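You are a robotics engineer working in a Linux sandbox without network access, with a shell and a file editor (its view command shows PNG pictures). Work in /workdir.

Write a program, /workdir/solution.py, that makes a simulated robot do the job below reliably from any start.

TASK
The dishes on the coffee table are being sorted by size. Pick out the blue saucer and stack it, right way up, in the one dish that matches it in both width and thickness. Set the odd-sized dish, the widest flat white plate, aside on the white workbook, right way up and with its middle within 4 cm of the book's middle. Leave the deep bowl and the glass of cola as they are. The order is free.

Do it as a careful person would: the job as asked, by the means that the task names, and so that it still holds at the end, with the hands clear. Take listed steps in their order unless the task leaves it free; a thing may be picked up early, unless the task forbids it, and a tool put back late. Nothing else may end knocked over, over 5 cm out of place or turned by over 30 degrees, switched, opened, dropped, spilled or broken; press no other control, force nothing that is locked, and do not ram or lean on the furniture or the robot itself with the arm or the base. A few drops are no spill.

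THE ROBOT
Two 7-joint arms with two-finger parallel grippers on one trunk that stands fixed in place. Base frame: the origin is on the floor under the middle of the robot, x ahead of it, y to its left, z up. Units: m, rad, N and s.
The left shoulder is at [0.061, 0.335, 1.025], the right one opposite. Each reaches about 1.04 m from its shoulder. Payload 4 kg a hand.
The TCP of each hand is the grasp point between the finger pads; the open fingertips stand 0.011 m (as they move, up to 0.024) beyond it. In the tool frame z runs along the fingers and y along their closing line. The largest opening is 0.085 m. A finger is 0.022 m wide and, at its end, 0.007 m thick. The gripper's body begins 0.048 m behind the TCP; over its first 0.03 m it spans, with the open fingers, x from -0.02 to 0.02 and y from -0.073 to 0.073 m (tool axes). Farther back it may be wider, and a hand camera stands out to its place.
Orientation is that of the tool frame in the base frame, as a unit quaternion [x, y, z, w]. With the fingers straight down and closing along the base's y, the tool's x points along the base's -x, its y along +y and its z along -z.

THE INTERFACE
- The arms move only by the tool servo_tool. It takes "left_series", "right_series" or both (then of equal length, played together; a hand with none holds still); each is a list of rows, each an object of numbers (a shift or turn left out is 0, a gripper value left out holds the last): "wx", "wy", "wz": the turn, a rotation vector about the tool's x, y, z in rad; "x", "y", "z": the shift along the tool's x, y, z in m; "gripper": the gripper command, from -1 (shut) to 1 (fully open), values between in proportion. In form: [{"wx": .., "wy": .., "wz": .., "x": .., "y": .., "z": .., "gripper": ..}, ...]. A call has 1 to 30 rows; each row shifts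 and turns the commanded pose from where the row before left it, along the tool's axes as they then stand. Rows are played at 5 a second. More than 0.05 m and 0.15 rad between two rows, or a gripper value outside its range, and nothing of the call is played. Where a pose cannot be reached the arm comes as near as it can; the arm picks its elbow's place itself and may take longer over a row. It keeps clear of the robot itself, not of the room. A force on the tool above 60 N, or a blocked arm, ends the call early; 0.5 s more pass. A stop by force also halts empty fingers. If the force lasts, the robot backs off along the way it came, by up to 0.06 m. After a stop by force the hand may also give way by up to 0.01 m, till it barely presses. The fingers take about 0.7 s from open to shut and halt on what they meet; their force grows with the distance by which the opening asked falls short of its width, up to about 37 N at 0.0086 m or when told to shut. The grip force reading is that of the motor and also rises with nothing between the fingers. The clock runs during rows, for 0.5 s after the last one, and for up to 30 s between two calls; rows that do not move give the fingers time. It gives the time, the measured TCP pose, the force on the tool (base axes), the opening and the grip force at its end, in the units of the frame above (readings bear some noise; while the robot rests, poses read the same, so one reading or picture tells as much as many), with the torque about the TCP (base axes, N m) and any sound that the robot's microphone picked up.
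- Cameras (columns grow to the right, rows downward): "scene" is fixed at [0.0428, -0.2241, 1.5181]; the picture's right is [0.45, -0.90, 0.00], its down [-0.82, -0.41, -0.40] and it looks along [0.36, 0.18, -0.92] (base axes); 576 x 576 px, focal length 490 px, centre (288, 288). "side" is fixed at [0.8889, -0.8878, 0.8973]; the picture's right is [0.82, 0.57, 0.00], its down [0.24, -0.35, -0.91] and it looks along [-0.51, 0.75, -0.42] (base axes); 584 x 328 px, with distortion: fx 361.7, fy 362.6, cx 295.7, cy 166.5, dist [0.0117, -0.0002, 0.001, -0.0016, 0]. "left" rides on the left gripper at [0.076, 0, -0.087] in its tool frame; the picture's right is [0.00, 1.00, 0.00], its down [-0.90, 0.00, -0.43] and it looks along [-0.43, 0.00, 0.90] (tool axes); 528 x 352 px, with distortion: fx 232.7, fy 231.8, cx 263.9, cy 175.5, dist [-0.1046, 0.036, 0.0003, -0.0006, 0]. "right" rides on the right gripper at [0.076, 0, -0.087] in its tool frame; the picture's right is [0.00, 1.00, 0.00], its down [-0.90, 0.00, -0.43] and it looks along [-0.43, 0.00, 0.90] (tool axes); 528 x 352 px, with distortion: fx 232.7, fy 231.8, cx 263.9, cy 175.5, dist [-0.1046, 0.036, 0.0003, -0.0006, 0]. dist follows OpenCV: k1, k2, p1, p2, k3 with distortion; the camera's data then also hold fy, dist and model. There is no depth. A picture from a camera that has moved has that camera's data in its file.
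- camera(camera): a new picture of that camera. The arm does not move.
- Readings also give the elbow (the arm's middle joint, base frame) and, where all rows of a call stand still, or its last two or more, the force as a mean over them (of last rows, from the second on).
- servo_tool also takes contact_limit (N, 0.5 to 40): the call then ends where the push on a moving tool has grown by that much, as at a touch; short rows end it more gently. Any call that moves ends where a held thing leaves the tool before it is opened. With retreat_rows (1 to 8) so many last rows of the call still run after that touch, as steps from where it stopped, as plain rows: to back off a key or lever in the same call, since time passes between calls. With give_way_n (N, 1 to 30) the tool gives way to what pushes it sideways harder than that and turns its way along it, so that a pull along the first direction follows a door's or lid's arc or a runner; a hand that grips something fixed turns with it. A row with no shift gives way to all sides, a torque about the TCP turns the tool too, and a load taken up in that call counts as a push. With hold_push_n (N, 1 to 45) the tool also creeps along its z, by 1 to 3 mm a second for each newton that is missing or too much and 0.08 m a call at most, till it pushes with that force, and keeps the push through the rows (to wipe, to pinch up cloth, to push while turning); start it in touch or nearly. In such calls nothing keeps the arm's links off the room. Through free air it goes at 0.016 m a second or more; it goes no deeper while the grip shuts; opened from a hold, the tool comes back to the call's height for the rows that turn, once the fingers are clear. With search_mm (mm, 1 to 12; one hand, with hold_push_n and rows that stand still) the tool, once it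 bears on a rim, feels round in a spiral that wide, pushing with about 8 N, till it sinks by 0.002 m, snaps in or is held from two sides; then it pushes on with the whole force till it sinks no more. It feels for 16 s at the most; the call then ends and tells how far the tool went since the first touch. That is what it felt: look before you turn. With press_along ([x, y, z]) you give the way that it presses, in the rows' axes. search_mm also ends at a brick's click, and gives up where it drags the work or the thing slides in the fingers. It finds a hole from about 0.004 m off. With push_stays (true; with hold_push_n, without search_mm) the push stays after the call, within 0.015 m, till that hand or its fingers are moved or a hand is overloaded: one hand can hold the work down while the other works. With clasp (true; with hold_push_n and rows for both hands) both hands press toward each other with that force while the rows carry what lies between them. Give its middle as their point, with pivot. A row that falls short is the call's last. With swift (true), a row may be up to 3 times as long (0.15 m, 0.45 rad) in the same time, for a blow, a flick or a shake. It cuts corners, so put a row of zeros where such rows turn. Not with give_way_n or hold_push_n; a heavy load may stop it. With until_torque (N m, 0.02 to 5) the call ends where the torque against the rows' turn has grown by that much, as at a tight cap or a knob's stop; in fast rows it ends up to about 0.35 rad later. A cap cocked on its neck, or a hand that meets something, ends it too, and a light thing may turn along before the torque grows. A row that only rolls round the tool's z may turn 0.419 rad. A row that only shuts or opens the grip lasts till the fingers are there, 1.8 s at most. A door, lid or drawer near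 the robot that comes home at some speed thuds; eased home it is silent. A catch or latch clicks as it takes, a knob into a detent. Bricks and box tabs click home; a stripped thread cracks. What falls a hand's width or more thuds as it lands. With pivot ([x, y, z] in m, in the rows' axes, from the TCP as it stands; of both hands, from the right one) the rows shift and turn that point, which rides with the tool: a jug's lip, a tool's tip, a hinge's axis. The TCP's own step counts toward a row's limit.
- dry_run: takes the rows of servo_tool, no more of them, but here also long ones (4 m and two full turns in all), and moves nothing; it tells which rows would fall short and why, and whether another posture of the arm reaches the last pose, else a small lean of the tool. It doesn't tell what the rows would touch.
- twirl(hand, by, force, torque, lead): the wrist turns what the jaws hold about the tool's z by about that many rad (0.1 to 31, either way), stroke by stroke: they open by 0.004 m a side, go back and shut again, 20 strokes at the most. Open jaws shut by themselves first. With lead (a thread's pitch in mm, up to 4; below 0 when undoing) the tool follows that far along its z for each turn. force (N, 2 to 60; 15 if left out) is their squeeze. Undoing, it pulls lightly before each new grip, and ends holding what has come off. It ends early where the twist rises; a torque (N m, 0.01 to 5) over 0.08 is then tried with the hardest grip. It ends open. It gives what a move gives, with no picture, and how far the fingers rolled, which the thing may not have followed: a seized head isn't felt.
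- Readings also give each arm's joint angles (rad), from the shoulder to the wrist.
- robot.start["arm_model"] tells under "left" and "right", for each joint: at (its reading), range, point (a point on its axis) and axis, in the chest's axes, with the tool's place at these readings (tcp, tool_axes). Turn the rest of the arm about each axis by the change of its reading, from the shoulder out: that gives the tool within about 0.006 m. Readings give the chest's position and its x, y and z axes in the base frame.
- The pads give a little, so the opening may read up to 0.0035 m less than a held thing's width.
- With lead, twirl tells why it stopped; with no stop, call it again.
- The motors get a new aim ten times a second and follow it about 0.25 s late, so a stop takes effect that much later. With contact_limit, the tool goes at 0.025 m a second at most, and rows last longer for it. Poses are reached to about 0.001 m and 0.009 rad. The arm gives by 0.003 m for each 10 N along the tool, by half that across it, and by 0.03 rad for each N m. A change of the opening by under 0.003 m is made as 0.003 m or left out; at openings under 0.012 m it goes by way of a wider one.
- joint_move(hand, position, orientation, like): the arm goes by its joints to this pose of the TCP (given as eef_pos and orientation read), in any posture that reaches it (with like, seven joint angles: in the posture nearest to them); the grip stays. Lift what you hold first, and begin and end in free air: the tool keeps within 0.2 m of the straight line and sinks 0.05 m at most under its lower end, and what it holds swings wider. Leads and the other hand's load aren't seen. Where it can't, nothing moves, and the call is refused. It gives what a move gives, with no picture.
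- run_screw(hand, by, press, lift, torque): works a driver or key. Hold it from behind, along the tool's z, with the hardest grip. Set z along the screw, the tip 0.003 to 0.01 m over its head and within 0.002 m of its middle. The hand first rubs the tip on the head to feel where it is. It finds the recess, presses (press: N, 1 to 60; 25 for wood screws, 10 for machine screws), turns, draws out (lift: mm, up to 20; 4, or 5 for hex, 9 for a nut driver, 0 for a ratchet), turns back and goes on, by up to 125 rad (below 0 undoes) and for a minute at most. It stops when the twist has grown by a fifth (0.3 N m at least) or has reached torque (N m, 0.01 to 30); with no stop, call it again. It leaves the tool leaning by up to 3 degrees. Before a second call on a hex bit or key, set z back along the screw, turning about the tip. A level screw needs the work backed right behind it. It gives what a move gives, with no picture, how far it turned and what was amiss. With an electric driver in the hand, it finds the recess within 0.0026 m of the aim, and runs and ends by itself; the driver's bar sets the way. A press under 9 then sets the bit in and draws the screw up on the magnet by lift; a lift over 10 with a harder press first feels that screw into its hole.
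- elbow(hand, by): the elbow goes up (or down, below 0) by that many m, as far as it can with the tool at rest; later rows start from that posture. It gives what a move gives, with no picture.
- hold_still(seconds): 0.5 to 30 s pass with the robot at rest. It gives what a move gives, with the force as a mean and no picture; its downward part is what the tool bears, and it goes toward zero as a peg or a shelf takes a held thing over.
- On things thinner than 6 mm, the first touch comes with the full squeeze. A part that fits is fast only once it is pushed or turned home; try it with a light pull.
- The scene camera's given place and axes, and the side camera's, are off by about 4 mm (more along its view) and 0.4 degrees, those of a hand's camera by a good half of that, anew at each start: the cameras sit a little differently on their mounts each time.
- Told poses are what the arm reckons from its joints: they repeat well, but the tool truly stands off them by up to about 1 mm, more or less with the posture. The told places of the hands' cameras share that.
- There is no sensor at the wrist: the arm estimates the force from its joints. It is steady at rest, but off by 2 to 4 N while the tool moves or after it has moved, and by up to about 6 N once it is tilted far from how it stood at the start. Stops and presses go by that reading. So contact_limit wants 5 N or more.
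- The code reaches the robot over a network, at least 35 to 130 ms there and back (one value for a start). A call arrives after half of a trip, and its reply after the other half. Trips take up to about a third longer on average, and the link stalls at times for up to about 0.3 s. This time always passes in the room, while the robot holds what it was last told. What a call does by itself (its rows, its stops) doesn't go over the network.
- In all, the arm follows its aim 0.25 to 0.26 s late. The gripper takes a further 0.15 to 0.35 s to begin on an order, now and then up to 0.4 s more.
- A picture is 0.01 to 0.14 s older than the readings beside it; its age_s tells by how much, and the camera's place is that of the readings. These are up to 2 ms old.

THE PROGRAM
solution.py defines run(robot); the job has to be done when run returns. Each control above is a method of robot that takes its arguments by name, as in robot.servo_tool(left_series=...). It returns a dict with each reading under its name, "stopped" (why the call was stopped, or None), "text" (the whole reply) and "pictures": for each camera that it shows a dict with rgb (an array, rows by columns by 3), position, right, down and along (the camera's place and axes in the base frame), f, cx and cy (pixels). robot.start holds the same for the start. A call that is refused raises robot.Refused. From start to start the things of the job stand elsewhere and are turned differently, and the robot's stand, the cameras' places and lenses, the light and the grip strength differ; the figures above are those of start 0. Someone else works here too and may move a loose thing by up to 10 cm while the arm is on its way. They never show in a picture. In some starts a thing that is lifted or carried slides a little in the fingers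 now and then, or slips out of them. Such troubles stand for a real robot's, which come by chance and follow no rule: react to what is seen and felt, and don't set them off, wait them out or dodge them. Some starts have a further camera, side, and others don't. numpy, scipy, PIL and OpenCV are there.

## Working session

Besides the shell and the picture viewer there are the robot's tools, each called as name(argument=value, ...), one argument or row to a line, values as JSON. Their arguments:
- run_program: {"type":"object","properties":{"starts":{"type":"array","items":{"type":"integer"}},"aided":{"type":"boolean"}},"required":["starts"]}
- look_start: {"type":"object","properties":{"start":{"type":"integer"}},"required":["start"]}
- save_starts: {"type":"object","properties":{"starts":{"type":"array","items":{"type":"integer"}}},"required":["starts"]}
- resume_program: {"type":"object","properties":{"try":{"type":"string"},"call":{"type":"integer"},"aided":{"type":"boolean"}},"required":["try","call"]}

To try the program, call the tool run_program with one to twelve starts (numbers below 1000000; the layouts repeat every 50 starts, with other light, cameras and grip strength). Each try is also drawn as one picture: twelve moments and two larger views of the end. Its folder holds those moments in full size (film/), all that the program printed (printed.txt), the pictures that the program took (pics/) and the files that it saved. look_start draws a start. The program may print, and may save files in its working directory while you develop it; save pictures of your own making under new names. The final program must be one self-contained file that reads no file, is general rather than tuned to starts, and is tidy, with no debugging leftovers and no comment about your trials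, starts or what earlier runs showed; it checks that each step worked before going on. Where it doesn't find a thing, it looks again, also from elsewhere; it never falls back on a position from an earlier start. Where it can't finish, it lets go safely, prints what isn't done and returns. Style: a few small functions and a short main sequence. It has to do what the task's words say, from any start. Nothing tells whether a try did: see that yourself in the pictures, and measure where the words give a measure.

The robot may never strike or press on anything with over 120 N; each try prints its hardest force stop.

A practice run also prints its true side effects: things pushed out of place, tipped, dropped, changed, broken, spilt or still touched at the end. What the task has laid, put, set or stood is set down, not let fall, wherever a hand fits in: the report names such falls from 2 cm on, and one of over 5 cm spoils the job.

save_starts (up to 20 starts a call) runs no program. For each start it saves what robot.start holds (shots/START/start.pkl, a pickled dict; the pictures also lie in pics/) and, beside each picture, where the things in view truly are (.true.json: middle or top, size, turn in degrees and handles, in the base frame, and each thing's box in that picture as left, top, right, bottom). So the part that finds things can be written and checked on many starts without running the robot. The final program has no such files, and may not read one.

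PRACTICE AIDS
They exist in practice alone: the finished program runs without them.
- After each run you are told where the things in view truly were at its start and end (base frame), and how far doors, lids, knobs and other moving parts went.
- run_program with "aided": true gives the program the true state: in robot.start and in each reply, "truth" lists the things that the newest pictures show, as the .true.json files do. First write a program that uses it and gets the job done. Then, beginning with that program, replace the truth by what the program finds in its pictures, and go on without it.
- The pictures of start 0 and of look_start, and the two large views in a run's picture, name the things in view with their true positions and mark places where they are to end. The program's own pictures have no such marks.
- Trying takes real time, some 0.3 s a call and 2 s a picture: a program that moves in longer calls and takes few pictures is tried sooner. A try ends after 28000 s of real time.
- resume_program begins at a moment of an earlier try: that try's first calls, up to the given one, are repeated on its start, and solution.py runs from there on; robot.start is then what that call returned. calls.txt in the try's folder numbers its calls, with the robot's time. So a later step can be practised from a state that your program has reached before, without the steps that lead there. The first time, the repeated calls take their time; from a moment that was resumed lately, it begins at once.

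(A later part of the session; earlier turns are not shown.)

```bash
cd /workdir/dev; ls -la; cat p_head.py; cat p_see.py
```

```text
total 140
drwxr-xr-x 2 agent agent  4096 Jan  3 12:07 .
drwxr-xr-x 7 agent agent  4096 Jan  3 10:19 ..
-rw-r--r-- 1 agent agent  4792 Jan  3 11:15 a_task.py
-rw-r--r-- 1 agent agent   517 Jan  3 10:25 data.py
-rw-r--r-- 1 agent agent   656 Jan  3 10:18 e1.py
-rw-r--r-- 1 agent agent  1097 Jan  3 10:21 e2.py
-rw-r--r-- 1 agent agent  1099 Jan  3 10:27 e3.py
-rw-r--r-- 1 agent agent  2150 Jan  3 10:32 e4.py
-rw-r--r-- 1 agent agent  1535 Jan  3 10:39 e5.py
-rw-r--r-- 1 agent agent  1469 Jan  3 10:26 kin.py
-rw-r--r-- 1 agent agent  2892 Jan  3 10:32 lib0.py
-rw-r--r-- 1 agent agent   860 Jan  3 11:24 looks.py
-rw-r--r-- 1 agent agent   835 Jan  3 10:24 mont.py
-rw-r--r-- 1 agent agent  4233 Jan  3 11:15 p_arm.py
-rw-r--r-- 1 agent agent  4847 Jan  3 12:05 p_head.py
-rw-r--r-- 1 agent agent 11148 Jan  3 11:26 p_move.py
-rw-r--r-- 1 agent agent 12141 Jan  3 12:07 p_see.py
-rw-r--r-- 1 agent agent  1783 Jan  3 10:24 rect.py
-rw-r--r-- 1 agent agent   416 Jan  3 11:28 show.py
-rw-r--r-- 1 agent agent  1594 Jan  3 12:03 t_col.py
-rw-r--r-- 1 agent agent  1141 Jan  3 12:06 t_dbg.py
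-rw-r--r-- 1 agent agent  2051 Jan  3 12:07 t_eyes.py
-rw-r--r-- 1 agent agent   942 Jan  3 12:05 t_fit0.py
-rw-r--r-- 1 agent agent  1957 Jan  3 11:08 t_plan.py
-rw-r--r-- 1 agent agent  2346 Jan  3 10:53 t_plan2.py
-rw-r--r-- 1 agent agent  1220 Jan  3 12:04 t_search.py
-rw-r--r-- 1 agent agent   959 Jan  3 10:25 tri.py
-rw-r--r-- 1 agent agent  1261 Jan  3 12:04 truthset.py
"""Stack the blue saucer in its twin, then set the wide plate on the workbook.

The things are found by fitting their outlines to the edges in the pictures. A dish is taken by its
rim, with the fingers slanting down and the lower one slid in under the rim.
"""
from contextlib import suppress
from dataclasses import dataclass, field, replace

import cv2
import numpy as np
from scipy.linalg import block_diag
from scipy.optimize import linprog
from scipy.spatial.transform import Rotation

UP = np.array([0.0, 0.0, 1.0])
TABLE = 0.45
HANDS = {"left": 1, "right": -1}


# ---------------------------------------------------------------- the things

@dataclass(frozen=True)
class Shape:
    half: tuple             # a dish's radius, or half the length and width of the book
    height: float
    foot: float = 0.0       # radius of a dish's foot
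    wall: float = 0.0       # slope of a dish's wall
    profile: tuple = ()     # a dish's upper face: (radius, height) pairs


SAUCER = Shape((0.075,), 0.020, 0.030, np.radians(17), ((0.035, 0.006), (0.040, 0.009), (0.075, 0.020)))
PLATE = Shape((0.100,), 0.020, 0.066, np.radians(23), ((0.066, 0.006), (0.071, 0.0095), (0.100, 0.020)))
BOWL = Shape((0.075,), 0.068, 0.040)
BOOK = Shape((0.1485, 0.105), 0.014)
SHAPES = {"blue saucer": SAUCER, "bowl": BOWL, "plate": PLATE, "white saucer": SAUCER, "workbook": BOOK}  # top first


@dataclass
class Thing:
    name: str
    centre: np.ndarray      # middle of the rim, or of the book's cover
    lean: np.ndarray = field(default_factory=lambda: np.zeros(2))   # x and y of the upward normal
    yaw: float = 0.0
    score: float = 0.0      # share of the outline that the newest pictures show, summed over them

    @property
    def shape(self):
        return SHAPES[self.name]

    @property
    def axes(self):
        normal = np.append(self.lean, np.sqrt(max(1 - self.lean @ self.lean, 0.01)))
        first = np.cross([-np.sin(self.yaw), np.cos(self.yaw), 0], normal)
        first /= np.linalg.norm(first)
        return np.column_stack([first, np.cross(normal, first), normal])

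    @property
    def pose(self):
        return np.concatenate([self.centre, self.lean, [self.yaw]])

    def at(self, pose):
        return replace(self, centre=pose[:3], lean=pose[3:5], yaw=pose[5])


def apart(a, b):
    return np.linalg.norm(a.centre[:2] - b.centre[:2])


def ring(count):
    angle = np.linspace(0, 2 * np.pi, count, endpoint=False)
    return np.column_stack([np.cos(angle), np.sin(angle), 0 * angle])


def outline(shape, count):
    """Points along a thing's upper edge and the outward directions there, in its own axes."""
    if shape is not BOOK:
        return ring(count) * shape.half[0], ring(count)
    outward = np.repeat(ring(4), count // 4, axis=0)
    along = np.cross(UP, outward) * np.tile(np.linspace(-0.93, 0.93, count // 4), 4)[:, None]
    return (outward + along) * [*shape.half, 0], outward


def underside(shape):
    """Points all over a dish's underside, in its own axes."""
    radii = np.linspace(shape.foot, shape.half[0], 8)
    depths = np.linspace(shape.height, 0.003, 8)
    wall = [ring(24) * radius - depth * UP for radius, depth in zip(radii, depths)]
    return np.vstack([ring(12) * shape.foot / 2 - shape.height * UP, *wall])


def relief(things, points, margin=0.003):
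    """Height of what lies on the table under each point. The bowl is given a wide berth."""
    top = np.full(points.shape[:-1], TABLE)
    for thing in things:
        shape, offset = thing.shape, points[..., :2] - thing.centre[:2]
        height = thing.centre[2] - offset @ thing.lean
        radius = np.linalg.norm(offset, axis=-1)
        if shape is BOOK:
            inside = (np.abs(offset @ thing.axes[:2, :2]) < np.add(shape.half, margin)).all(-1)
        elif shape is BOWL:
            inside, height = radius < shape.half[0] + 6 * margin, height + 5 * margin
        else:
            inside = radius < shape.half[0] + margin
            height = height - shape.height + np.interp(radius, *zip(*shape.profile))
        top = np.where(inside, np.maximum(top, height), top)
    return top


def settled(thing, things):
    """The thing as it comes to rest on the table and on those things that can lie under it."""
    if thing.shape in (BOOK, BOWL):
        return replace(thing, centre=np.append(thing.centre[:2], TABLE + thing.shape.height), lean=np.zeros(2))
    order = list(SHAPES)
    below = [other for other in things if order.index(other.name) > order.index(thing.name) and other.shape is not BOWL]
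    points = underside(thing.shape)
    ground = relief(below, thing.centre + points, 0) - points[:, 2]
    rest = linprog([1, 0, 0], np.column_stack([-np.ones(len(points)), points[:, :2]]), -ground, bounds=(None, None)).x
    return replace(thing, centre=np.append(thing.centre[:2], rest[0]), lean=rest[1:])


# ---------------------------------------------------------------- seeing

CELL = 0.004                # grid of the search
RIM = 0.0025                # thickness of a dish's rim
SEEN = 0.5                  # score from which a thing counts as seen
CAMERAS = ("scene", "left", "right")
# How far the cameras may be off: a shift, a turn, and by how many pixels bright things swell in the picture.
MOUNTS = np.outer([1.7, 1, 1], [0.0015, 0.0015, 0.0025, 0.003, 0.003, 0.003, 0.2]).ravel()
FINGERS = np.int32([(235, 200), (293, 200), (305, 240), (355, 250), (500, 352), (28, 352), (173, 250), (223, 240)])


class View:
    """A picture, with the error of its camera's mount and a mask of what is free to look at."""

    def __init__(self, camera, picture, mount):
        self.picture, self.mount = picture, mount
        self.place = np.array(picture["position"])
        self.axes = np.array([picture["right"], picture["down"], picture["along"]])
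        rgb = cv2.GaussianBlur(np.asarray(picture["rgb"], np.float32), (0, 0), 0.7)
        self.white = rgb.min(2)
        lit = rgb[(self.white > np.median(self.white)) & (rgb.max(2) < 245)]
        cast = np.median(lit / lit.mean(1, keepdims=True), axis=0) if len(lit) else np.ones(3, np.float32)
        rgb = np.minimum(rgb / cast, 255 / cast.max())
        self.blue = rgb[..., 2] - rgb[..., :2].mean(2)
        self.free = np.pad(np.ones_like(self.white[2:-2, 2:-2]), 2)
        if camera in HANDS:
            cv2.fillPoly(self.free, [FINGERS], 0)

    def channel(self, thing):
        """A picture in which the thing is mostly brighter than what is around it."""
        return 1.5 * self.blue + 0.25 * self.white if thing.name == "blue saucer" else self.white

    def project(self, points, change=0):
        mount = self.mount + change
        local = ((points - self.place) @ self.axes.T - mount[:3]) @ Rotation.from_rotvec(mount[3:6]).as_matrix()
        x, y = np.moveaxis(local[..., :2] / np.maximum(local[..., 2:], 0.01), -1, 0)
        k1, k2, p1, p2, k3 = self.picture.get("dist", np.zeros(5))
        r = np.minimum(x * x + y * y, 9)
        scale = 1 + r * (k1 + r * (k2 + r * k3)) + 2 * (p1 * y + p2 * x)
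        focal = self.picture["f"], self.picture.get("fy", self.picture["f"])
        pixels = np.stack([x * scale + p2 * r, y * scale + p1 * r], -1) * focal
        return np.where(local[..., 2:] > 0.01, pixels + (self.picture["cx"], self.picture["cy"]) - 0.5, -1e4)

    def cover(self, dish):
        """Takes what the dish hides off the mask."""
        points = np.vstack([outline(dish.shape, 48)[0], underside(dish.shape)])
        pixels = self.project(dish.centre + points @ dish.axes.T)
        if np.abs(pixels).max() < 3000:
            hull = cv2.convexHull(np.int32(np.round(pixels)))
            cv2.fillConvexPoly(self.free, hull, 0)
            cv2.polylines(self.free, [hull], True, 0, 4)


def sample(image, pixels):
    return cv2.remap(image, np.float32(pixels), None, cv2.INTER_LINEAR)


def contrast(thing, drop):
    """An edge counts where it gets darker outward; for things that stand before white, the other way too."""
    return drop if thing.shape is SAUCER else np.maximum(drop, -0.6 * drop)


def matches(view, thing, grid, yaws):
    """How well the thing's outline matches the picture's edges, at each yaw and each place on the grid."""
    pixels = view.project(grid)
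    slope = np.array(np.gradient(cv2.GaussianBlur(sample(view.channel(thing), pixels), (0, 0), 0.6)))
    slope /= np.sqrt((slope ** 2).sum(0) + 25)
    drops = -np.tensordot(np.float32(ring(36)[:, :2]), slope, 1)
    drops = contrast(thing, drops * drops * drops)
    drops = (drops - drops.mean(0) / 2 - 0.2) * cv2.erode(sample(view.free, pixels), None) / 36
    drops = np.pad(drops, ((0, 0), (50, 50), (50, 50)))
    points, outward = outline(thing.shape, 36)
    scores = np.zeros((len(yaws), *grid.shape[:2]), np.float32)
    for score, yaw in zip(scores, yaws):
        turn = Rotation.from_rotvec(yaw * UP).apply
        for (x, y, _), (dx, dy, _) in zip(np.int32(np.round(turn(points) / CELL)) + 50, turn(outward)):
            score += drops[round(np.arctan2(dy, dx) / np.radians(10)) % 36, x:x + len(grid), y:y + grid.shape[1]]
        score[:] = cv2.GaussianBlur(cv2.dilate(np.maximum(score, 0), None), (0, 0), 0.7)
    if thing.name == "blue saucer":
        tint = np.clip(sample(view.blue / (view.white + 40), pixels) * 12 - 1, 0, 1)
        scores *= np.minimum(0.1 + 4 * cv2.blur(tint, (31, 31)), 1)
    return scores


def search(views, thing, reach):
    """The thing, moved within its plane and within reach to where the pictures bear it out best."""
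    spans = np.add(reach, np.linalg.norm(thing.shape.half))
    offsets = np.stack(np.meshgrid(*[np.arange(-span, span, CELL) for span in spans], indexing="ij"), -1)
    grid = thing.centre + offsets @ replace(thing, yaw=0).axes[:, :2].T
    yaws = np.radians(np.arange(0, 180, 3) if thing.shape is BOOK else [0])
    scores = sum(matches(view, thing, grid, yaws) for view in views) * (np.abs(offsets) <= reach).all(-1)
    yaw, row, column = np.unravel_index(scores.argmax(), scores.shape)
    return replace(thing, centre=grid[row, column], yaw=yaws[yaw]) if scores.max() > 0 else thing


def silhouette(view, thing):
    """Points of the thing's outline in this view, points just beside them along it, and which of them show."""
    shape = thing.shape
    points, outward = outline(shape, 64)
    towards = (view.place - thing.centre) @ thing.axes - points
    towards /= np.linalg.norm(towards, axis=1, keepdims=True)
    near = (towards * outward).sum(1)
    points[:, 2] -= (near > 0) * (0 if shape is BOWL else shape.height if shape is BOOK else RIM)
    shows = (towards[:, 2] > 0.05) & (near * np.tan(shape.wall) < towards[:, 2] - 0.03)
    return points, points + 0.001 * np.cross(UP, outward), shows


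def edges(view, thing, pixels, normals, reach):
    """How many pixels out along each normal the thing's edge lies, and how clear it is, from 0 to 1."""
    steps = np.linspace(-1, 1, 41)
    line = pixels[:, None] + (reach[:, None] * steps)[..., None] * normals[:, None]
    image, ways = view.channel(thing), (normals[:, None], normals[:, None, ::-1] * (1, -1))
    across, along = (sample(image, line - way) - sample(image, line + way) for way in ways)
    strength = contrast(thing, across) * across ** 2 / (across ** 2 + 4 * along ** 2 + 1)
    strength *= sample(view.free, line) > 0.9
    best = (strength * (1 - 0.6 * steps ** 2)).argmax(1)
    for _ in range(5):
        best = np.clip(best, 1, 39)
        best += np.take_along_axis(strength, best[:, None] + [-1, 0, 1], 1).argmax(1) - 1
    peak = strength[np.arange(len(best)), best]
    return reach * steps[best], np.clip(peak / 12 - 0.25, 0, 1) * (np.abs(steps[best]) < 0.97)


def residuals(view, thing, change, reach):
    """For each point of the outline: how it moves with the thing's pose and the mount, its miss, its weight."""
    points, beside, shows = silhouette(view, thing)

    def image(points, step):
        moved = thing.at(thing.pose + step[:6])
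        return view.project(moved.centre + points @ moved.axes.T, change + step[6:])

    pixels = image(points, np.zeros(13))
    tangents = image(beside, np.zeros(13)) - pixels
    normals = tangents[:, ::-1] * (-1, 1) / (np.linalg.norm(tangents, axis=1, keepdims=True) + 1e-9)
    gain = np.column_stack([((image(points, step) - pixels) * normals).sum(1) / 1e-5 for step in 1e-5 * np.eye(13)])
    gain[:, 12] = thing.name != "blue saucer"
    miss, weight = edges(view, thing, pixels, normals, np.maximum(reach * np.linalg.norm(gain[:, :3], axis=1), 2.5))
    swell = -0.3 if thing.name == "blue saucer" else (view.mount + change)[6]
    return gain, miss - swell, weight * shows


def fit(views, guess, slack, doubt):
    """Fits a thing, within its slack, and the mounts, within their doubt, to the edges.

    Gives the thing, the changes of the mounts and the doubt that is left.
    """
    stiffness = block_diag(np.diag(np.power(slack, -2.0)), np.linalg.inv(doubt))
    change = np.zeros(len(stiffness))
    for reach in (0.012, 0.007, 0.004, 0.002):
        thing = guess.at(guess.pose + change[:6])
        gains, misses, weights = zip(*[residuals(view, thing, mount, reach)
                                       for view, mount in zip(views, change[6:].reshape(-1, 7))])
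        gain = np.hstack([np.vstack(gains)[:, :6], block_diag(*[gain[:, 6:] for gain in gains])])
        miss, weight = np.concatenate(misses) + gain @ change, np.concatenate(weights)
        for width in np.geomspace(400 * reach, max(100 * reach, 0.7), 6):
            trust = weight / (1 + ((miss - gain @ change) / width) ** 2) / 1.5 ** 2
            normal = gain.T @ (trust[:, None] * gain) + stiffness
            change = np.linalg.solve(normal, gain.T @ (trust * miss))
    shares = (weight * (np.abs(miss - gain @ change) < 1.2)).reshape(len(views), -1).mean(1)
    thing = replace(guess.at(guess.pose + change[:6]), score=shares @ shares)
    return thing, change[6:].reshape(-1, 7), np.linalg.inv(normal)[6:, 6:]


class Eyes:
    """Keeps track of the things, and learns on the way how the cameras really sit."""

    def __init__(self):
        self.things = {}
        self.mounts, self.doubt = np.zeros((len(CAMERAS), 7)), np.diag(MOUNTS ** 2)

    def others(self, name):
        return [thing for thing in self.things.values() if thing.name != name]

    def guesses(self, views, name, held):
        """Where the thing may be, each with its slack and the score that it is granted beforehand."""
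        last, shape = self.things.get(name), SHAPES[name]
        if held:
            slack = (0.006, 0.006, 0.004, 0.07, 0.07, 0.1)
            return [(last, slack, 0.05), (search(views, last, (0.03, 0.03)), slack, 0)]
        loose = name in ("blue saucer", "plate")
        slack = (0.006, 0.006, 0.003, 0.06, 0.06, 0.1) if loose else (0.006, 0.006, 0.0003, 0.002, 0.002, 0.1)
        anywhere = Thing(name, np.array([0.55, 0, TABLE + shape.height + 0.006 * loose]))
        found = [(search(views, anywhere, (0.45, 0.85)), -0.3 * bool(last))]
        if last:
            found.append((search(views, replace(anywhere, centre=np.append(last.centre[:2], anywhere.centre[2])), (0.13, 0.13)), 0))
        guesses = [(settled(guess, self.others(name)), slack, grant) for guess, grant in found]
        return guesses + [(last, slack, 0.25)] * bool(last)

    def update(self, pictures, held=None):
        """Finds the things from the top one down, so that none takes the edges of another for its own."""
        views = [View(camera, pictures[camera], mount) for camera, mount in zip(CAMERAS, self.mounts)]
        self.doubt = self.doubt + np.diag((0.2 * MOUNTS) ** 2)
        round_ones, done = ["bowl", "white saucer"], []
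        for names in (["blue saucer"], ["plate"], round_ones, round_ones, ["workbook"]):
            options = [(fit(views, guess, slack, self.doubt), grant) for name in names if name not in done
                       for guess, slack, grant in self.guesses(views, name, name == held)]
            self.dbg.append([(o[0].name[:4], o[0].centre.round(3), round(o[0].score,2), g) for o,g in options])
            (thing, changes, doubt), _ = max(options, key=lambda option: option[0][0].score + option[1])
            done.append(thing.name)
            if thing.score > SEEN:
                self.mounts += changes
                self.doubt = doubt
            elif thing.name not in self.things:
                continue
            elif thing.score < SEEN / 3:
                thing = replace(self.things[thing.name], score=thing.score)
            self.things[thing.name] = thing
            for view in views if thing.shape is not BOOK else ():
                view.cover(thing)
        for name in ("plate", "blue saucer"):
            if name in self.things and name != held:
                rest = settled(self.things[name], self.others(name))
                if (np.abs(rest.pose - self.things[name].pose)[2:5] < (0.004, 0.05, 0.05)).all():
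                    self.things[name] = rest
        self.views=views
```

```bash
cd /workdir/dev; cat p_move.py; cat p_arm.py; cat a_task.py
```

```text
# ---------------------------------------------------------------- the hand's ways
# A stance is the TCP's x, y and z, the fingers' heading and their pitch below the level. Grip axes
# point left, from the lower finger to the upper one, and along the fingers. The camera sits on
# the left for side 1 and on the right for side -1.

TIP = 0.024
PICK_PITCH, CARRY_PITCH = np.radians(48), np.radians(31)
PICK_GAP, RELEASE_GAP = 0.020, 0.014
BITE, NUDGE = 0.021, 0.009      # rim between the pads; how far the lower pad may push the dish
WORST = 60                      # cost above which a plan is not tried
CLEARANCE = 0.018               # under a carried dish


def wrapped(angle):
    return (angle + np.pi) % (2 * np.pi) - np.pi


def grip_axes(stance):
    heading, pitch = stance[..., 3], stance[..., 4]
    left = np.stack([-np.sin(heading), np.cos(heading), 0 * heading], -1)
    along = np.stack([np.cos(heading) * np.cos(pitch), np.sin(heading) * np.cos(pitch), -np.sin(pitch)], -1)
    return np.stack([left, np.cross(along, left), along], -1)


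def placed(points, stance):
    """Points given in grip axes, in the base frame."""
    return stance[..., None, :3] + points @ np.swapaxes(grip_axes(stance), -1, -2)


def hand_points(side, gap):
    """The underside of the hand, in grip axes: lower finger, knuckle, body, camera and wrist."""
    back = np.array([0, 0.007, 0.015, 0.023, 0.031, 0.039, 0.046, 0.058, 0.070, 0.082, 0.093])
    below = np.interp(back, [0, 0.007, 0.031, 0.046, 0.093], [0.0062, 0.012, 0.013, 0.029, 0.056])
    finger = [(x, -gap / 2 - d, TIP - s) for s, d in zip(back, below) for x in (-0.011, 0, 0.011)]
    body = [(side * x, -0.05, z) for x in (-0.05, 0, 0.05, 0.1) for z in (-0.14, -0.18, -0.22)]
    camera = [(side * x, -0.025, z) for x in (0.05, 0.08, 0.11) for z in (-0.06, -0.09, -0.12)]
    return np.array(finger + body + camera)


@dataclass
class Hold:
    """How a dish sits in the hand: its centre and axes, in grip axes."""
    dish: Thing
    centre: np.ndarray
    axes: np.ndarray

    @classmethod
    def expected(cls, dish):
        cos, sin = np.cos(dish.shape.wall), np.sin(dish.shape.wall)
        axes = np.array([[0, 1, 0], [sin, 0, cos], [cos, 0, -sin]])
        return cls(dish, [0, 0, TIP - BITE] + axes @ [dish.shape.half[0], 0, 0.0015], axes)

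    @property
    def points(self):
        return self.centre + underside(self.dish.shape) @ self.axes.T


def sunk(points, stance, things):
    """How far each stance has to rise for the points to clear the things."""
    points = placed(points, stance)
    return (relief(things, points) - points[..., 2]).max(-1)


def way_in(dish, others, heading, side):
    """Stances that slide the lower finger under the rim, and the bite that they give (0: no way in)."""
    ahead = np.array([np.cos(heading), np.sin(heading), 0])
    inward = ahead - UP * (ahead[:2] @ dish.lean)
    rim = dish.centre - dish.shape.half[0] * inward / np.linalg.norm(inward)
    edge = rim[2] - 0.001 - 0.011 * abs(np.cross(ahead, np.append(dish.lean, 0))[2])
    past, slope = np.arange(-0.030, 0.036, 0.002), np.tan(PICK_PITCH)
    tips = rim + np.outer(past, ahead)
    tips[:, 2] = edge - np.minimum((past + 0.009) * slope, BITE * np.sin(PICK_PITCH))
    way = np.column_stack([tips, np.full((len(past), 2), (heading, PICK_PITCH))])
    way[:, :3] = placed(np.array([[0, PICK_GAP / 2, -TIP]]), way)[:, 0]
    rise = np.maximum(sunk(hand_points(side, PICK_GAP), way, others), 0)
    way[:, 2] += rise
    under = edge - tips[:, 2] - rise
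    end = np.argmax(past - under / slope >= NUDGE)
    enters = under[(past >= -0.001) & (past <= past[end])].min(initial=1) > 0.002
    return way[:end + 1], enters * max(under[end], 0) / np.sin(PICK_PITCH)


def way_down(hold, target, others, heading, side):
    """Stances that set the dish on the target's middle (the first) and draw the opened fingers out."""
    ahead = np.array([np.cos(heading), np.sin(heading), 0, 0, 0])
    stance = np.array([0, 0, 0, heading, CARRY_PITCH])
    stance[:3] = target.centre - placed(hold.centre[None], stance)[0]
    way = stance + np.outer(0.002 - np.arange(0, 0.040, 0.003), ahead)
    way[:, 2] += sunk(hand_points(side, RELEASE_GAP), way, others) + 0.0015
    way[:, 2] = np.maximum.accumulate(way[::-1, 2])[::-1]
    return way


def way_over(hold, start, end, others, side):
    """Stances that carry the dish low and straight from over one stance's place to over the other's."""
    way = np.linspace(start, end, 16)
    way[:, 4] = CARRY_PITCH
    centres = placed(hold.centre[None], way)[:, 0]
    way[:, :2] += (np.linspace(centres[0], centres[-1], len(way)) - centres)[:, :2]
    way[:, 2] = TABLE
    way[:, 2] += sunk(np.vstack([hold.points, hand_points(side, 0)]), way, others).max() + CLEARANCE
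    return way


def standing_off(stance):
    """Where the hand waits and looks before it reaches in."""
    return stance + [-0.02 * np.cos(stance[3]), -0.02 * np.sin(stance[3]), 0.045, 0, 0]


# ---------------------------------------------------------------- choosing arm and headings

def forward(model, joints):
    """Tool place, tool axes, joint points and joint axes for many sets of joint angles."""
    turn, shift = np.tile(np.eye(3), (len(joints), 1, 1)), np.tile(model["chest"], (len(joints), 1))
    points, axes = [], []
    for point, axis, change in zip(model["point"], model["axis"], (joints - model["at"]).T):
        points.append(turn @ point + shift)
        axes.append(turn @ axis)
        turn = turn @ Rotation.from_rotvec(np.outer(change, axis)).as_matrix()
        shift = points[-1] - turn @ point
    return turn @ model["tcp"] + shift, turn @ model["tool_axes"].T, np.stack(points, 1), np.stack(axes, 1)


def links(tcp, tool, points):
    """Points along the forearm and the hand."""
    fore, hand = np.linspace(points[:, 3], points[:, 5], 5), np.linspace(points[:, 5], tcp, 6)[1:5]
    return np.swapaxes(np.concatenate([fore, hand, [tcp + tool @ [0.07, 0, -0.19]]]), 0, 1)


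def strain(model, joints, ways, side, other_arm):
    """Follows the ways with the arm's model; the cost is high near a joint's end or the robot itself."""
    low, high = model["range"].T
    joints, worst = np.tile(joints, (len(ways), 1)), np.zeros(len(ways))
    for stance in np.swapaxes(ways, 0, 1):
        aim = grip_axes(stance) * [side, side, 1]
        for _ in range(3):
            tcp, tool, points, axes = forward(model, joints)
            miss = np.hstack([stance[:, :3] - tcp, Rotation.from_matrix(aim @ np.swapaxes(tool, 1, 2)).as_rotvec()])
            gain = np.concatenate([np.cross(axes, tcp[:, None] - points), axes], 2)
            step = np.linalg.solve(np.swapaxes(gain, 1, 2) @ gain + 1e-4 * np.eye(6), miss[..., None])
            joints = np.clip(joints + (gain @ step)[..., 0], low, high)
        body = links(tcp, tool, points)
        beam = np.linalg.norm(np.maximum(np.abs(body - [0.03, 0, 0.71]) - [0.12, 0.46, 0.035], 0), axis=2)
        trunk = np.linalg.norm(np.maximum(np.abs(body[:, 2:] - [0.03, 0, 0.55]) - [0.08, 0.38, 0.55], 0), axis=2)
        other = np.linalg.norm(body[:, :, None] - other_arm, axis=3).min((1, 2)) - 0.08
        room = np.minimum.reduce([beam.min(1), trunk.min(1), other])
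        margin = np.minimum(joints - low, high - joints).min(1)
        cost = np.maximum(0.35 - margin, 0) / 0.03 + np.maximum(0.12 - room, 0) / 0.005
        worst = np.maximum(worst, cost + 20 * (np.linalg.norm(miss[:, :3], axis=1) > 0.02))
    return worst


def exposure(stance, side, things):
    """Cost of a stance that puts the hand beyond the outermost things, or on the far side of the dish."""
    camera, wrist = placed(np.array([[0.09 * side, 0, -0.09], [0, 0, -0.31]]), stance)
    span = [thing.centre[1] for thing in things]
    outside = max(wrist[1] - max(span) - 0.02, min(span) - wrist[1] - 0.02, 0)
    return outside / 0.015 + max(wrist[0] - stance[0], 0) / 0.015 + max(camera[0] - stance[0], 0) / 0.04


def transit(start, end, shoulder):
    """From the hand's post to a slanted stance: it turns upright first, and slants on the way down."""
    out = np.array([max(end[0] + 0.06, 0.48), end[1]]) - shoulder[:2]
    out *= min(1, 0.64 / np.linalg.norm(out))
    middle = np.append(shoulder[:2] + out, (0.69, end[3], np.pi / 2))
    return np.vstack([np.linspace(start, middle, 10), np.linspace(middle, end, 7)[1:]])


def way_up(hold, stance, others, side):
    """Where the dish is lifted to; the hand flattens as it rises, so the dish stays nearly level."""
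    return way_over(hold, stance, stance, others, side)[0]


def landings(hold, target, others, side):
    """Ways down onto the target from all round, each with its cost."""
    ways = [way_down(hold, target, others, heading, side) for heading in np.radians(np.arange(0, 360, 15))]
    lowest = min(way[0, 2] for way in ways)
    costs = [exposure(way[0], side, others) + (way[0, 2] - lowest) / 0.002 for way in ways]
    return sorted(zip(costs, ways), key=lambda landing: landing[0])[:12]


def deliveries(hold, start, ends, others, side):
    """For each landing: its cost, the way down, and the whole way from start until the hand is clear."""
    for cost, down in ends:
        turn = wrapped(down[0, 3] - start[3])
        down = down + [0, 0, 0, start[3] + turn - down[0, 3], 0]
        over = way_over(hold, start, down[0], others, side)
        extra = abs(turn) + (over[0, 2] - TABLE) / 0.01
        yield cost + extra, down, np.vstack([over, over[-1] + 0.04 * np.append(UP, (0, 0)), down[0], standing_off(down[-1])])


def plan_pick(arms, dish, target, others):
    """The arm, camera side and heading that suit both the pick and the set-down; None if none does."""
    hold, best = Hold.expected(dish), (WORST, None)
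    for side in (1, -1):
        ends, options = landings(hold, target, others, side), []
        for turn in np.radians(np.arange(-300, 301, 15)):
            way, bite = way_in(dish, others, side * np.pi / 2 + turn, side)
            cost = exposure(way[-1], side, others + [dish]) + (BITE - bite) / 0.0015 + 0.4 * abs(turn)
            if bite > 0.006 and cost < 25:
                options += [(cost + more, np.vstack([standing_off(way[0]), way[-1], rest]))
                            for more, _, rest in deliveries(hold, way[-1], ends, others, side)]
        for arm, other in (arms, arms[::-1]) if options else ():
            start = arm.stance(side, side * np.pi / 2)
            ways = np.array([np.vstack([transit(start, way[0], arm.shoulder), way]) for _, way in options])
            costs = strain(arm.model, arm.joints, ways, side, other.links()) + [cost for cost, _ in options]
            if costs.min() < best[0]:
                best = costs.min(), (arm, side, options[costs.argmin()][1][0, 3])
    return best[1]


def plan_landing(arm, other, hold, target, others):
    """The best way down from where the hand now holds the dish."""
    ends = landings(hold, target, others, arm.side)
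    costs, downs, ways = zip(*deliveries(hold, arm.now, ends, others, arm.side))
    return downs[np.argmin(strain(arm.model, arm.joints, np.array(ways), arm.side, other.links()) + costs)]



# ---------------------------------------------------------------- the robot

FREE, LADEN, FINE = 0.04, 0.016, 0.004      # longest step of a row
GUARD = 12                                  # newtons of push that end a move close to the things


class Trouble(Exception):
    """A step did not work out."""


class Arm:
    def __init__(self, cell, hand):
        self.cell, self.hand, self.side, self.heading = cell, hand, 1, np.pi / 2
        self.model = {key: np.array(value, float) for key, value in cell.reading["arm_model"][hand].items()}
        self.model["axis"] /= np.linalg.norm(self.model["axis"], axis=1, keepdims=True)
        self.model["chest"] = np.array(cell.reading["chest position"])
        self.shoulder, self.post = self.model["point"][1], self.now

    def read(self, name):
        return np.array(self.cell.reading[f"{self.hand}_{name}"])

    @property
    def joints(self):
        return self.read("joint angles")

    @property
    def tool(self):
        return Rotation.from_quat(self.read("orientation")).as_matrix()

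    @property
    def now(self):
        return self.stance(self.side, self.heading)

    @property
    def holding(self):
        return 0.0004 < self.read("finger_gap") < 0.012

    def stance(self, side, near):
        left, along = side * self.tool[:, 0], self.tool[:, 2]
        heading = near + wrapped(np.arctan2(-left[0], left[1]) - near)
        pitch = np.arctan2(-along[2], along[:2] @ [np.cos(heading), np.sin(heading)])
        return np.append(self.read("eef_pos"), (heading, pitch))

    def links(self):
        tcp, tool, points, _ = forward(self.model, self.joints[None])
        return np.vstack([links(tcp, tool, points)[0], tcp])

    def play(self, rows, **options):
        self.cell.reading = self.cell.robot.servo_tool(**{f"{self.hand}_series": rows}, **options)
        return not self.cell.reading["stopped"]

    def grip(self, gap):
        self.play([{"gripper": gap / 0.0425 - 1}])

    def reaches(self, way, step, **options):
        """Moves through the stances; tells whether it got to the last one."""
        stances = []
        for start, end in zip([self.now, *way], way):
            length = max(np.linalg.norm((end - start)[:3]), np.linalg.norm((end - start)[3:]) / 3.3)
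            stances += list(np.linspace(start, end, int(length / step) + 2)[1:])
        for first in range(0, len(stances), 20):
            place, tool, rows = self.read("eef_pos"), self.tool, []
            if first and np.linalg.norm(stances[first - 1][:3] - place) > 0.008:
                return False
            for stance in stances[first:first + 20]:
                aim = grip_axes(stance) * [self.side, self.side, 1]
                row = np.append((stance[:3] - place) @ tool, Rotation.from_matrix(tool.T @ aim).as_rotvec())
                rows.append(dict(zip(("x", "y", "z", "wx", "wy", "wz"), row.tolist())))
                place, tool, self.heading = stance[:3], aim, stance[3]
            if not self.play(rows, **options):
                return False
        return np.allclose(self.now, way[-1], rtol=0, atol=[0.008, 0.008, 0.008, 0.1, 0.1])

    def follow(self, way, step, **options):
        if not self.reaches(way, step, **options):
            raise Trouble(f"the {self.hand} hand did not get there: {self.cell.reading['stopped'] or 'out of reach'}")

    def go_to_post(self):
        """Backs out, then rises and turns to look down on the table."""
        post = np.append(self.post[:3], (self.side * np.pi / 2, np.pi / 2))
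        if self.now[4] < 1.3:
            self.reaches([standing_off(self.now)], LADEN)
            way = transit(post, self.now, self.shoulder)[::-1][1:]
        else:
            way = [np.append(self.now[:2], (post[2], *self.now[3:])), post]
        if not self.reaches(way, FREE):
            self.reaches([np.append(self.now[:2], (post[2], *self.now[3:]))], FREE)
            if self.now[2] > 0.74:
                with suppress(self.cell.robot.Refused):
                    self.cell.reading = self.cell.robot.joint_move(
                        hand=self.hand, position=post[:3].tolist(), orientation=[0, 1, 0, 0],
                        like=self.model["at"].tolist())
        self.heading = post[3]


import pickle,builtins
def print(*a):
    builtins.print(*a,file=open('log.txt','a'))
    if a[0] in ('END','TROUBLE'): builtins.print(*a)
NAMES={'side plate':'plate','workbook':'workbook','cereal bowl':'bowl'}
def true_things(r):
    out={}; k=0
    for t in r.get('truth',[]):
        if 'centre' not in t: continue
        n=NAMES.get(t['name'])
        if t['name']=='saucer': n=('blue saucer','white saucer')[k]; k+=1
        if n: out[n]=t
    return out

class Cell:
    def __init__(self, robot):
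        self.robot, self.reading = robot, robot.start
        self.arms=[Arm(self,h) for h in HANDS]
        self.things={}; self.n=0
        self.read_truth()
    def read_truth(self,tag=''):
        T=true_things(self.reading)
        if 'white saucer' not in T and 'blue saucer' in T:
            t=T.pop('blue saucer')
            if 'white saucer' in self.things and abs(t['centre'][2]-.46)>0.002: T['blue saucer']=t
        msg=''
        for n,t in T.items():
            th=Thing(n,np.array(t['centre'])+[0,0,SHAPES[n].height/2],yaw=np.radians(t['yaw']) if n=='workbook' else 0)
            if n in self.things and np.linalg.norm(th.centre-self.things[n].centre)>0.002: msg+=f" {n}->{np.round(t['centre'],3)} tilt {t.get('tilt')}"
            self.things[n]=th
        print(f"{self.reading['time']:6.1f} {tag}{msg}")
    def look(self,tag,cams=('scene','left','right')):
        pics={}
        for c in cams:
            self.reading={**self.reading,**self.robot.camera(camera=c)}; pics[c]=self.reading['pictures'][c]
        pickle.dump(dict(tag=tag,pics=pics,reading={k:v for k,v in self.reading.items() if k!='pictures'}),open(f'look{self.n:02d}.pkl','wb')); self.n+=1
        self.read_truth(tag)
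    def other(self,arm): return self.arms[arm is self.arms[0]]
    def others(self,name): return [t for n,t in self.things.items() if n!=name]

def transfer(cell,name,goal):
    plan=plan_pick(cell.arms,cell.things[name],cell.things[goal],cell.others(name))
    if plan is None: raise Trouble('no plan')
    arm,side,heading=plan
    print('plan',name,arm.hand,side,round(np.degrees(heading)))
    arm.side,arm.heading=side,side*np.pi/2
    try:
        way,bite=way_in(cell.things[name],cell.others(name),heading,side)
        arm.grip(PICK_GAP)
        arm.follow(transit(arm.now,standing_off(way[0]),arm.shoulder)[1:],FREE)
        cell.look('standoff '+arm.hand)
        way,bite=way_in(cell.things[name],cell.others(name),heading,side)
        if np.linalg.norm(standing_off(way[0])[:3]-arm.now[:3])>0.02: raise Trouble('moved')
        arm.follow(way[:1],0.008); cell.read_truth('down')
        ok=arm.reaches(way[1:],FINE,contact_limit=GUARD); cell.read_truth(f'in {ok} bite {bite:.3f} err {(arm.now-way[-1]).round(4)}')
        arm.grip(0); cell.read_truth(f"shut gap {arm.read('finger_gap')} {arm.read('gripper_force')}")
        if not arm.holding: raise Trouble('empty')
        hold=Hold.expected(cell.things[name])
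        arm.follow([way_up(hold,arm.now,cell.others(name),side)],0.006)
        cell.look('lifted '+arm.hand)
        def inhand(): print('   inhand',((cell.things[name].centre-arm.now[:3])@grip_axes(arm.now)-hold.centre).round(4),arm.read('finger_gap'))
        inhand()
        down=plan_landing(arm,cell.other(arm),hold,cell.things[goal],cell.others(name))
        arm.follow(way_over(hold,arm.now,down[0],cell.others(name),side),LADEN)
        for _ in range(3):
            cell.look('hover '+arm.hand); inhand()
            down=way_down(hold,cell.things[goal],cell.others(name),down[0,3],side)
            if np.linalg.norm(down[0,:2]-arm.now[:2])<0.01: break
            arm.follow(way_over(hold,arm.now,down[0],cell.others(name),side)[[0,-1]],LADEN)
        ok=arm.reaches(down[:1],FINE,contact_limit=GUARD); cell.read_truth(f'set {ok} err {(arm.now-down[0]).round(4)}')
        arm.grip(RELEASE_GAP); cell.read_truth('open')
        arm.reaches(down[1:],FINE); cell.read_truth('out')
    except Trouble as e:
        print('TROUBLE',e); cell.look('trouble '+arm.hand)
        if arm.holding: print('still holding')
    arm.go_to_post(); arm.grip(0); print('post',arm.now.round(2),arm.joints)

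def run(robot):
    cell=Cell(robot)
    cell.look('start')
    p=cell.things['plate'].centre
    for arm in cell.arms:
        arm.post=np.array([np.clip(p[0],.42,.6),HANDS[arm.hand]*.33+.6*p[1],.85]); arm.go_to_post(); arm.grip(0)
    for _ in range(6):
        cell.look('survey'); T=cell.things
        if apart(T['blue saucer'],T['white saucer'])>0.01: transfer(cell,'blue saucer','white saucer')
        elif apart(T['plate'],T['workbook'])>0.03: transfer(cell,'plate','workbook')
        else: break
    print('END',round(apart(T['blue saucer'],T['white saucer']),4),T['blue saucer'].centre[2],round(apart(T['plate'],T['workbook']),4))
```

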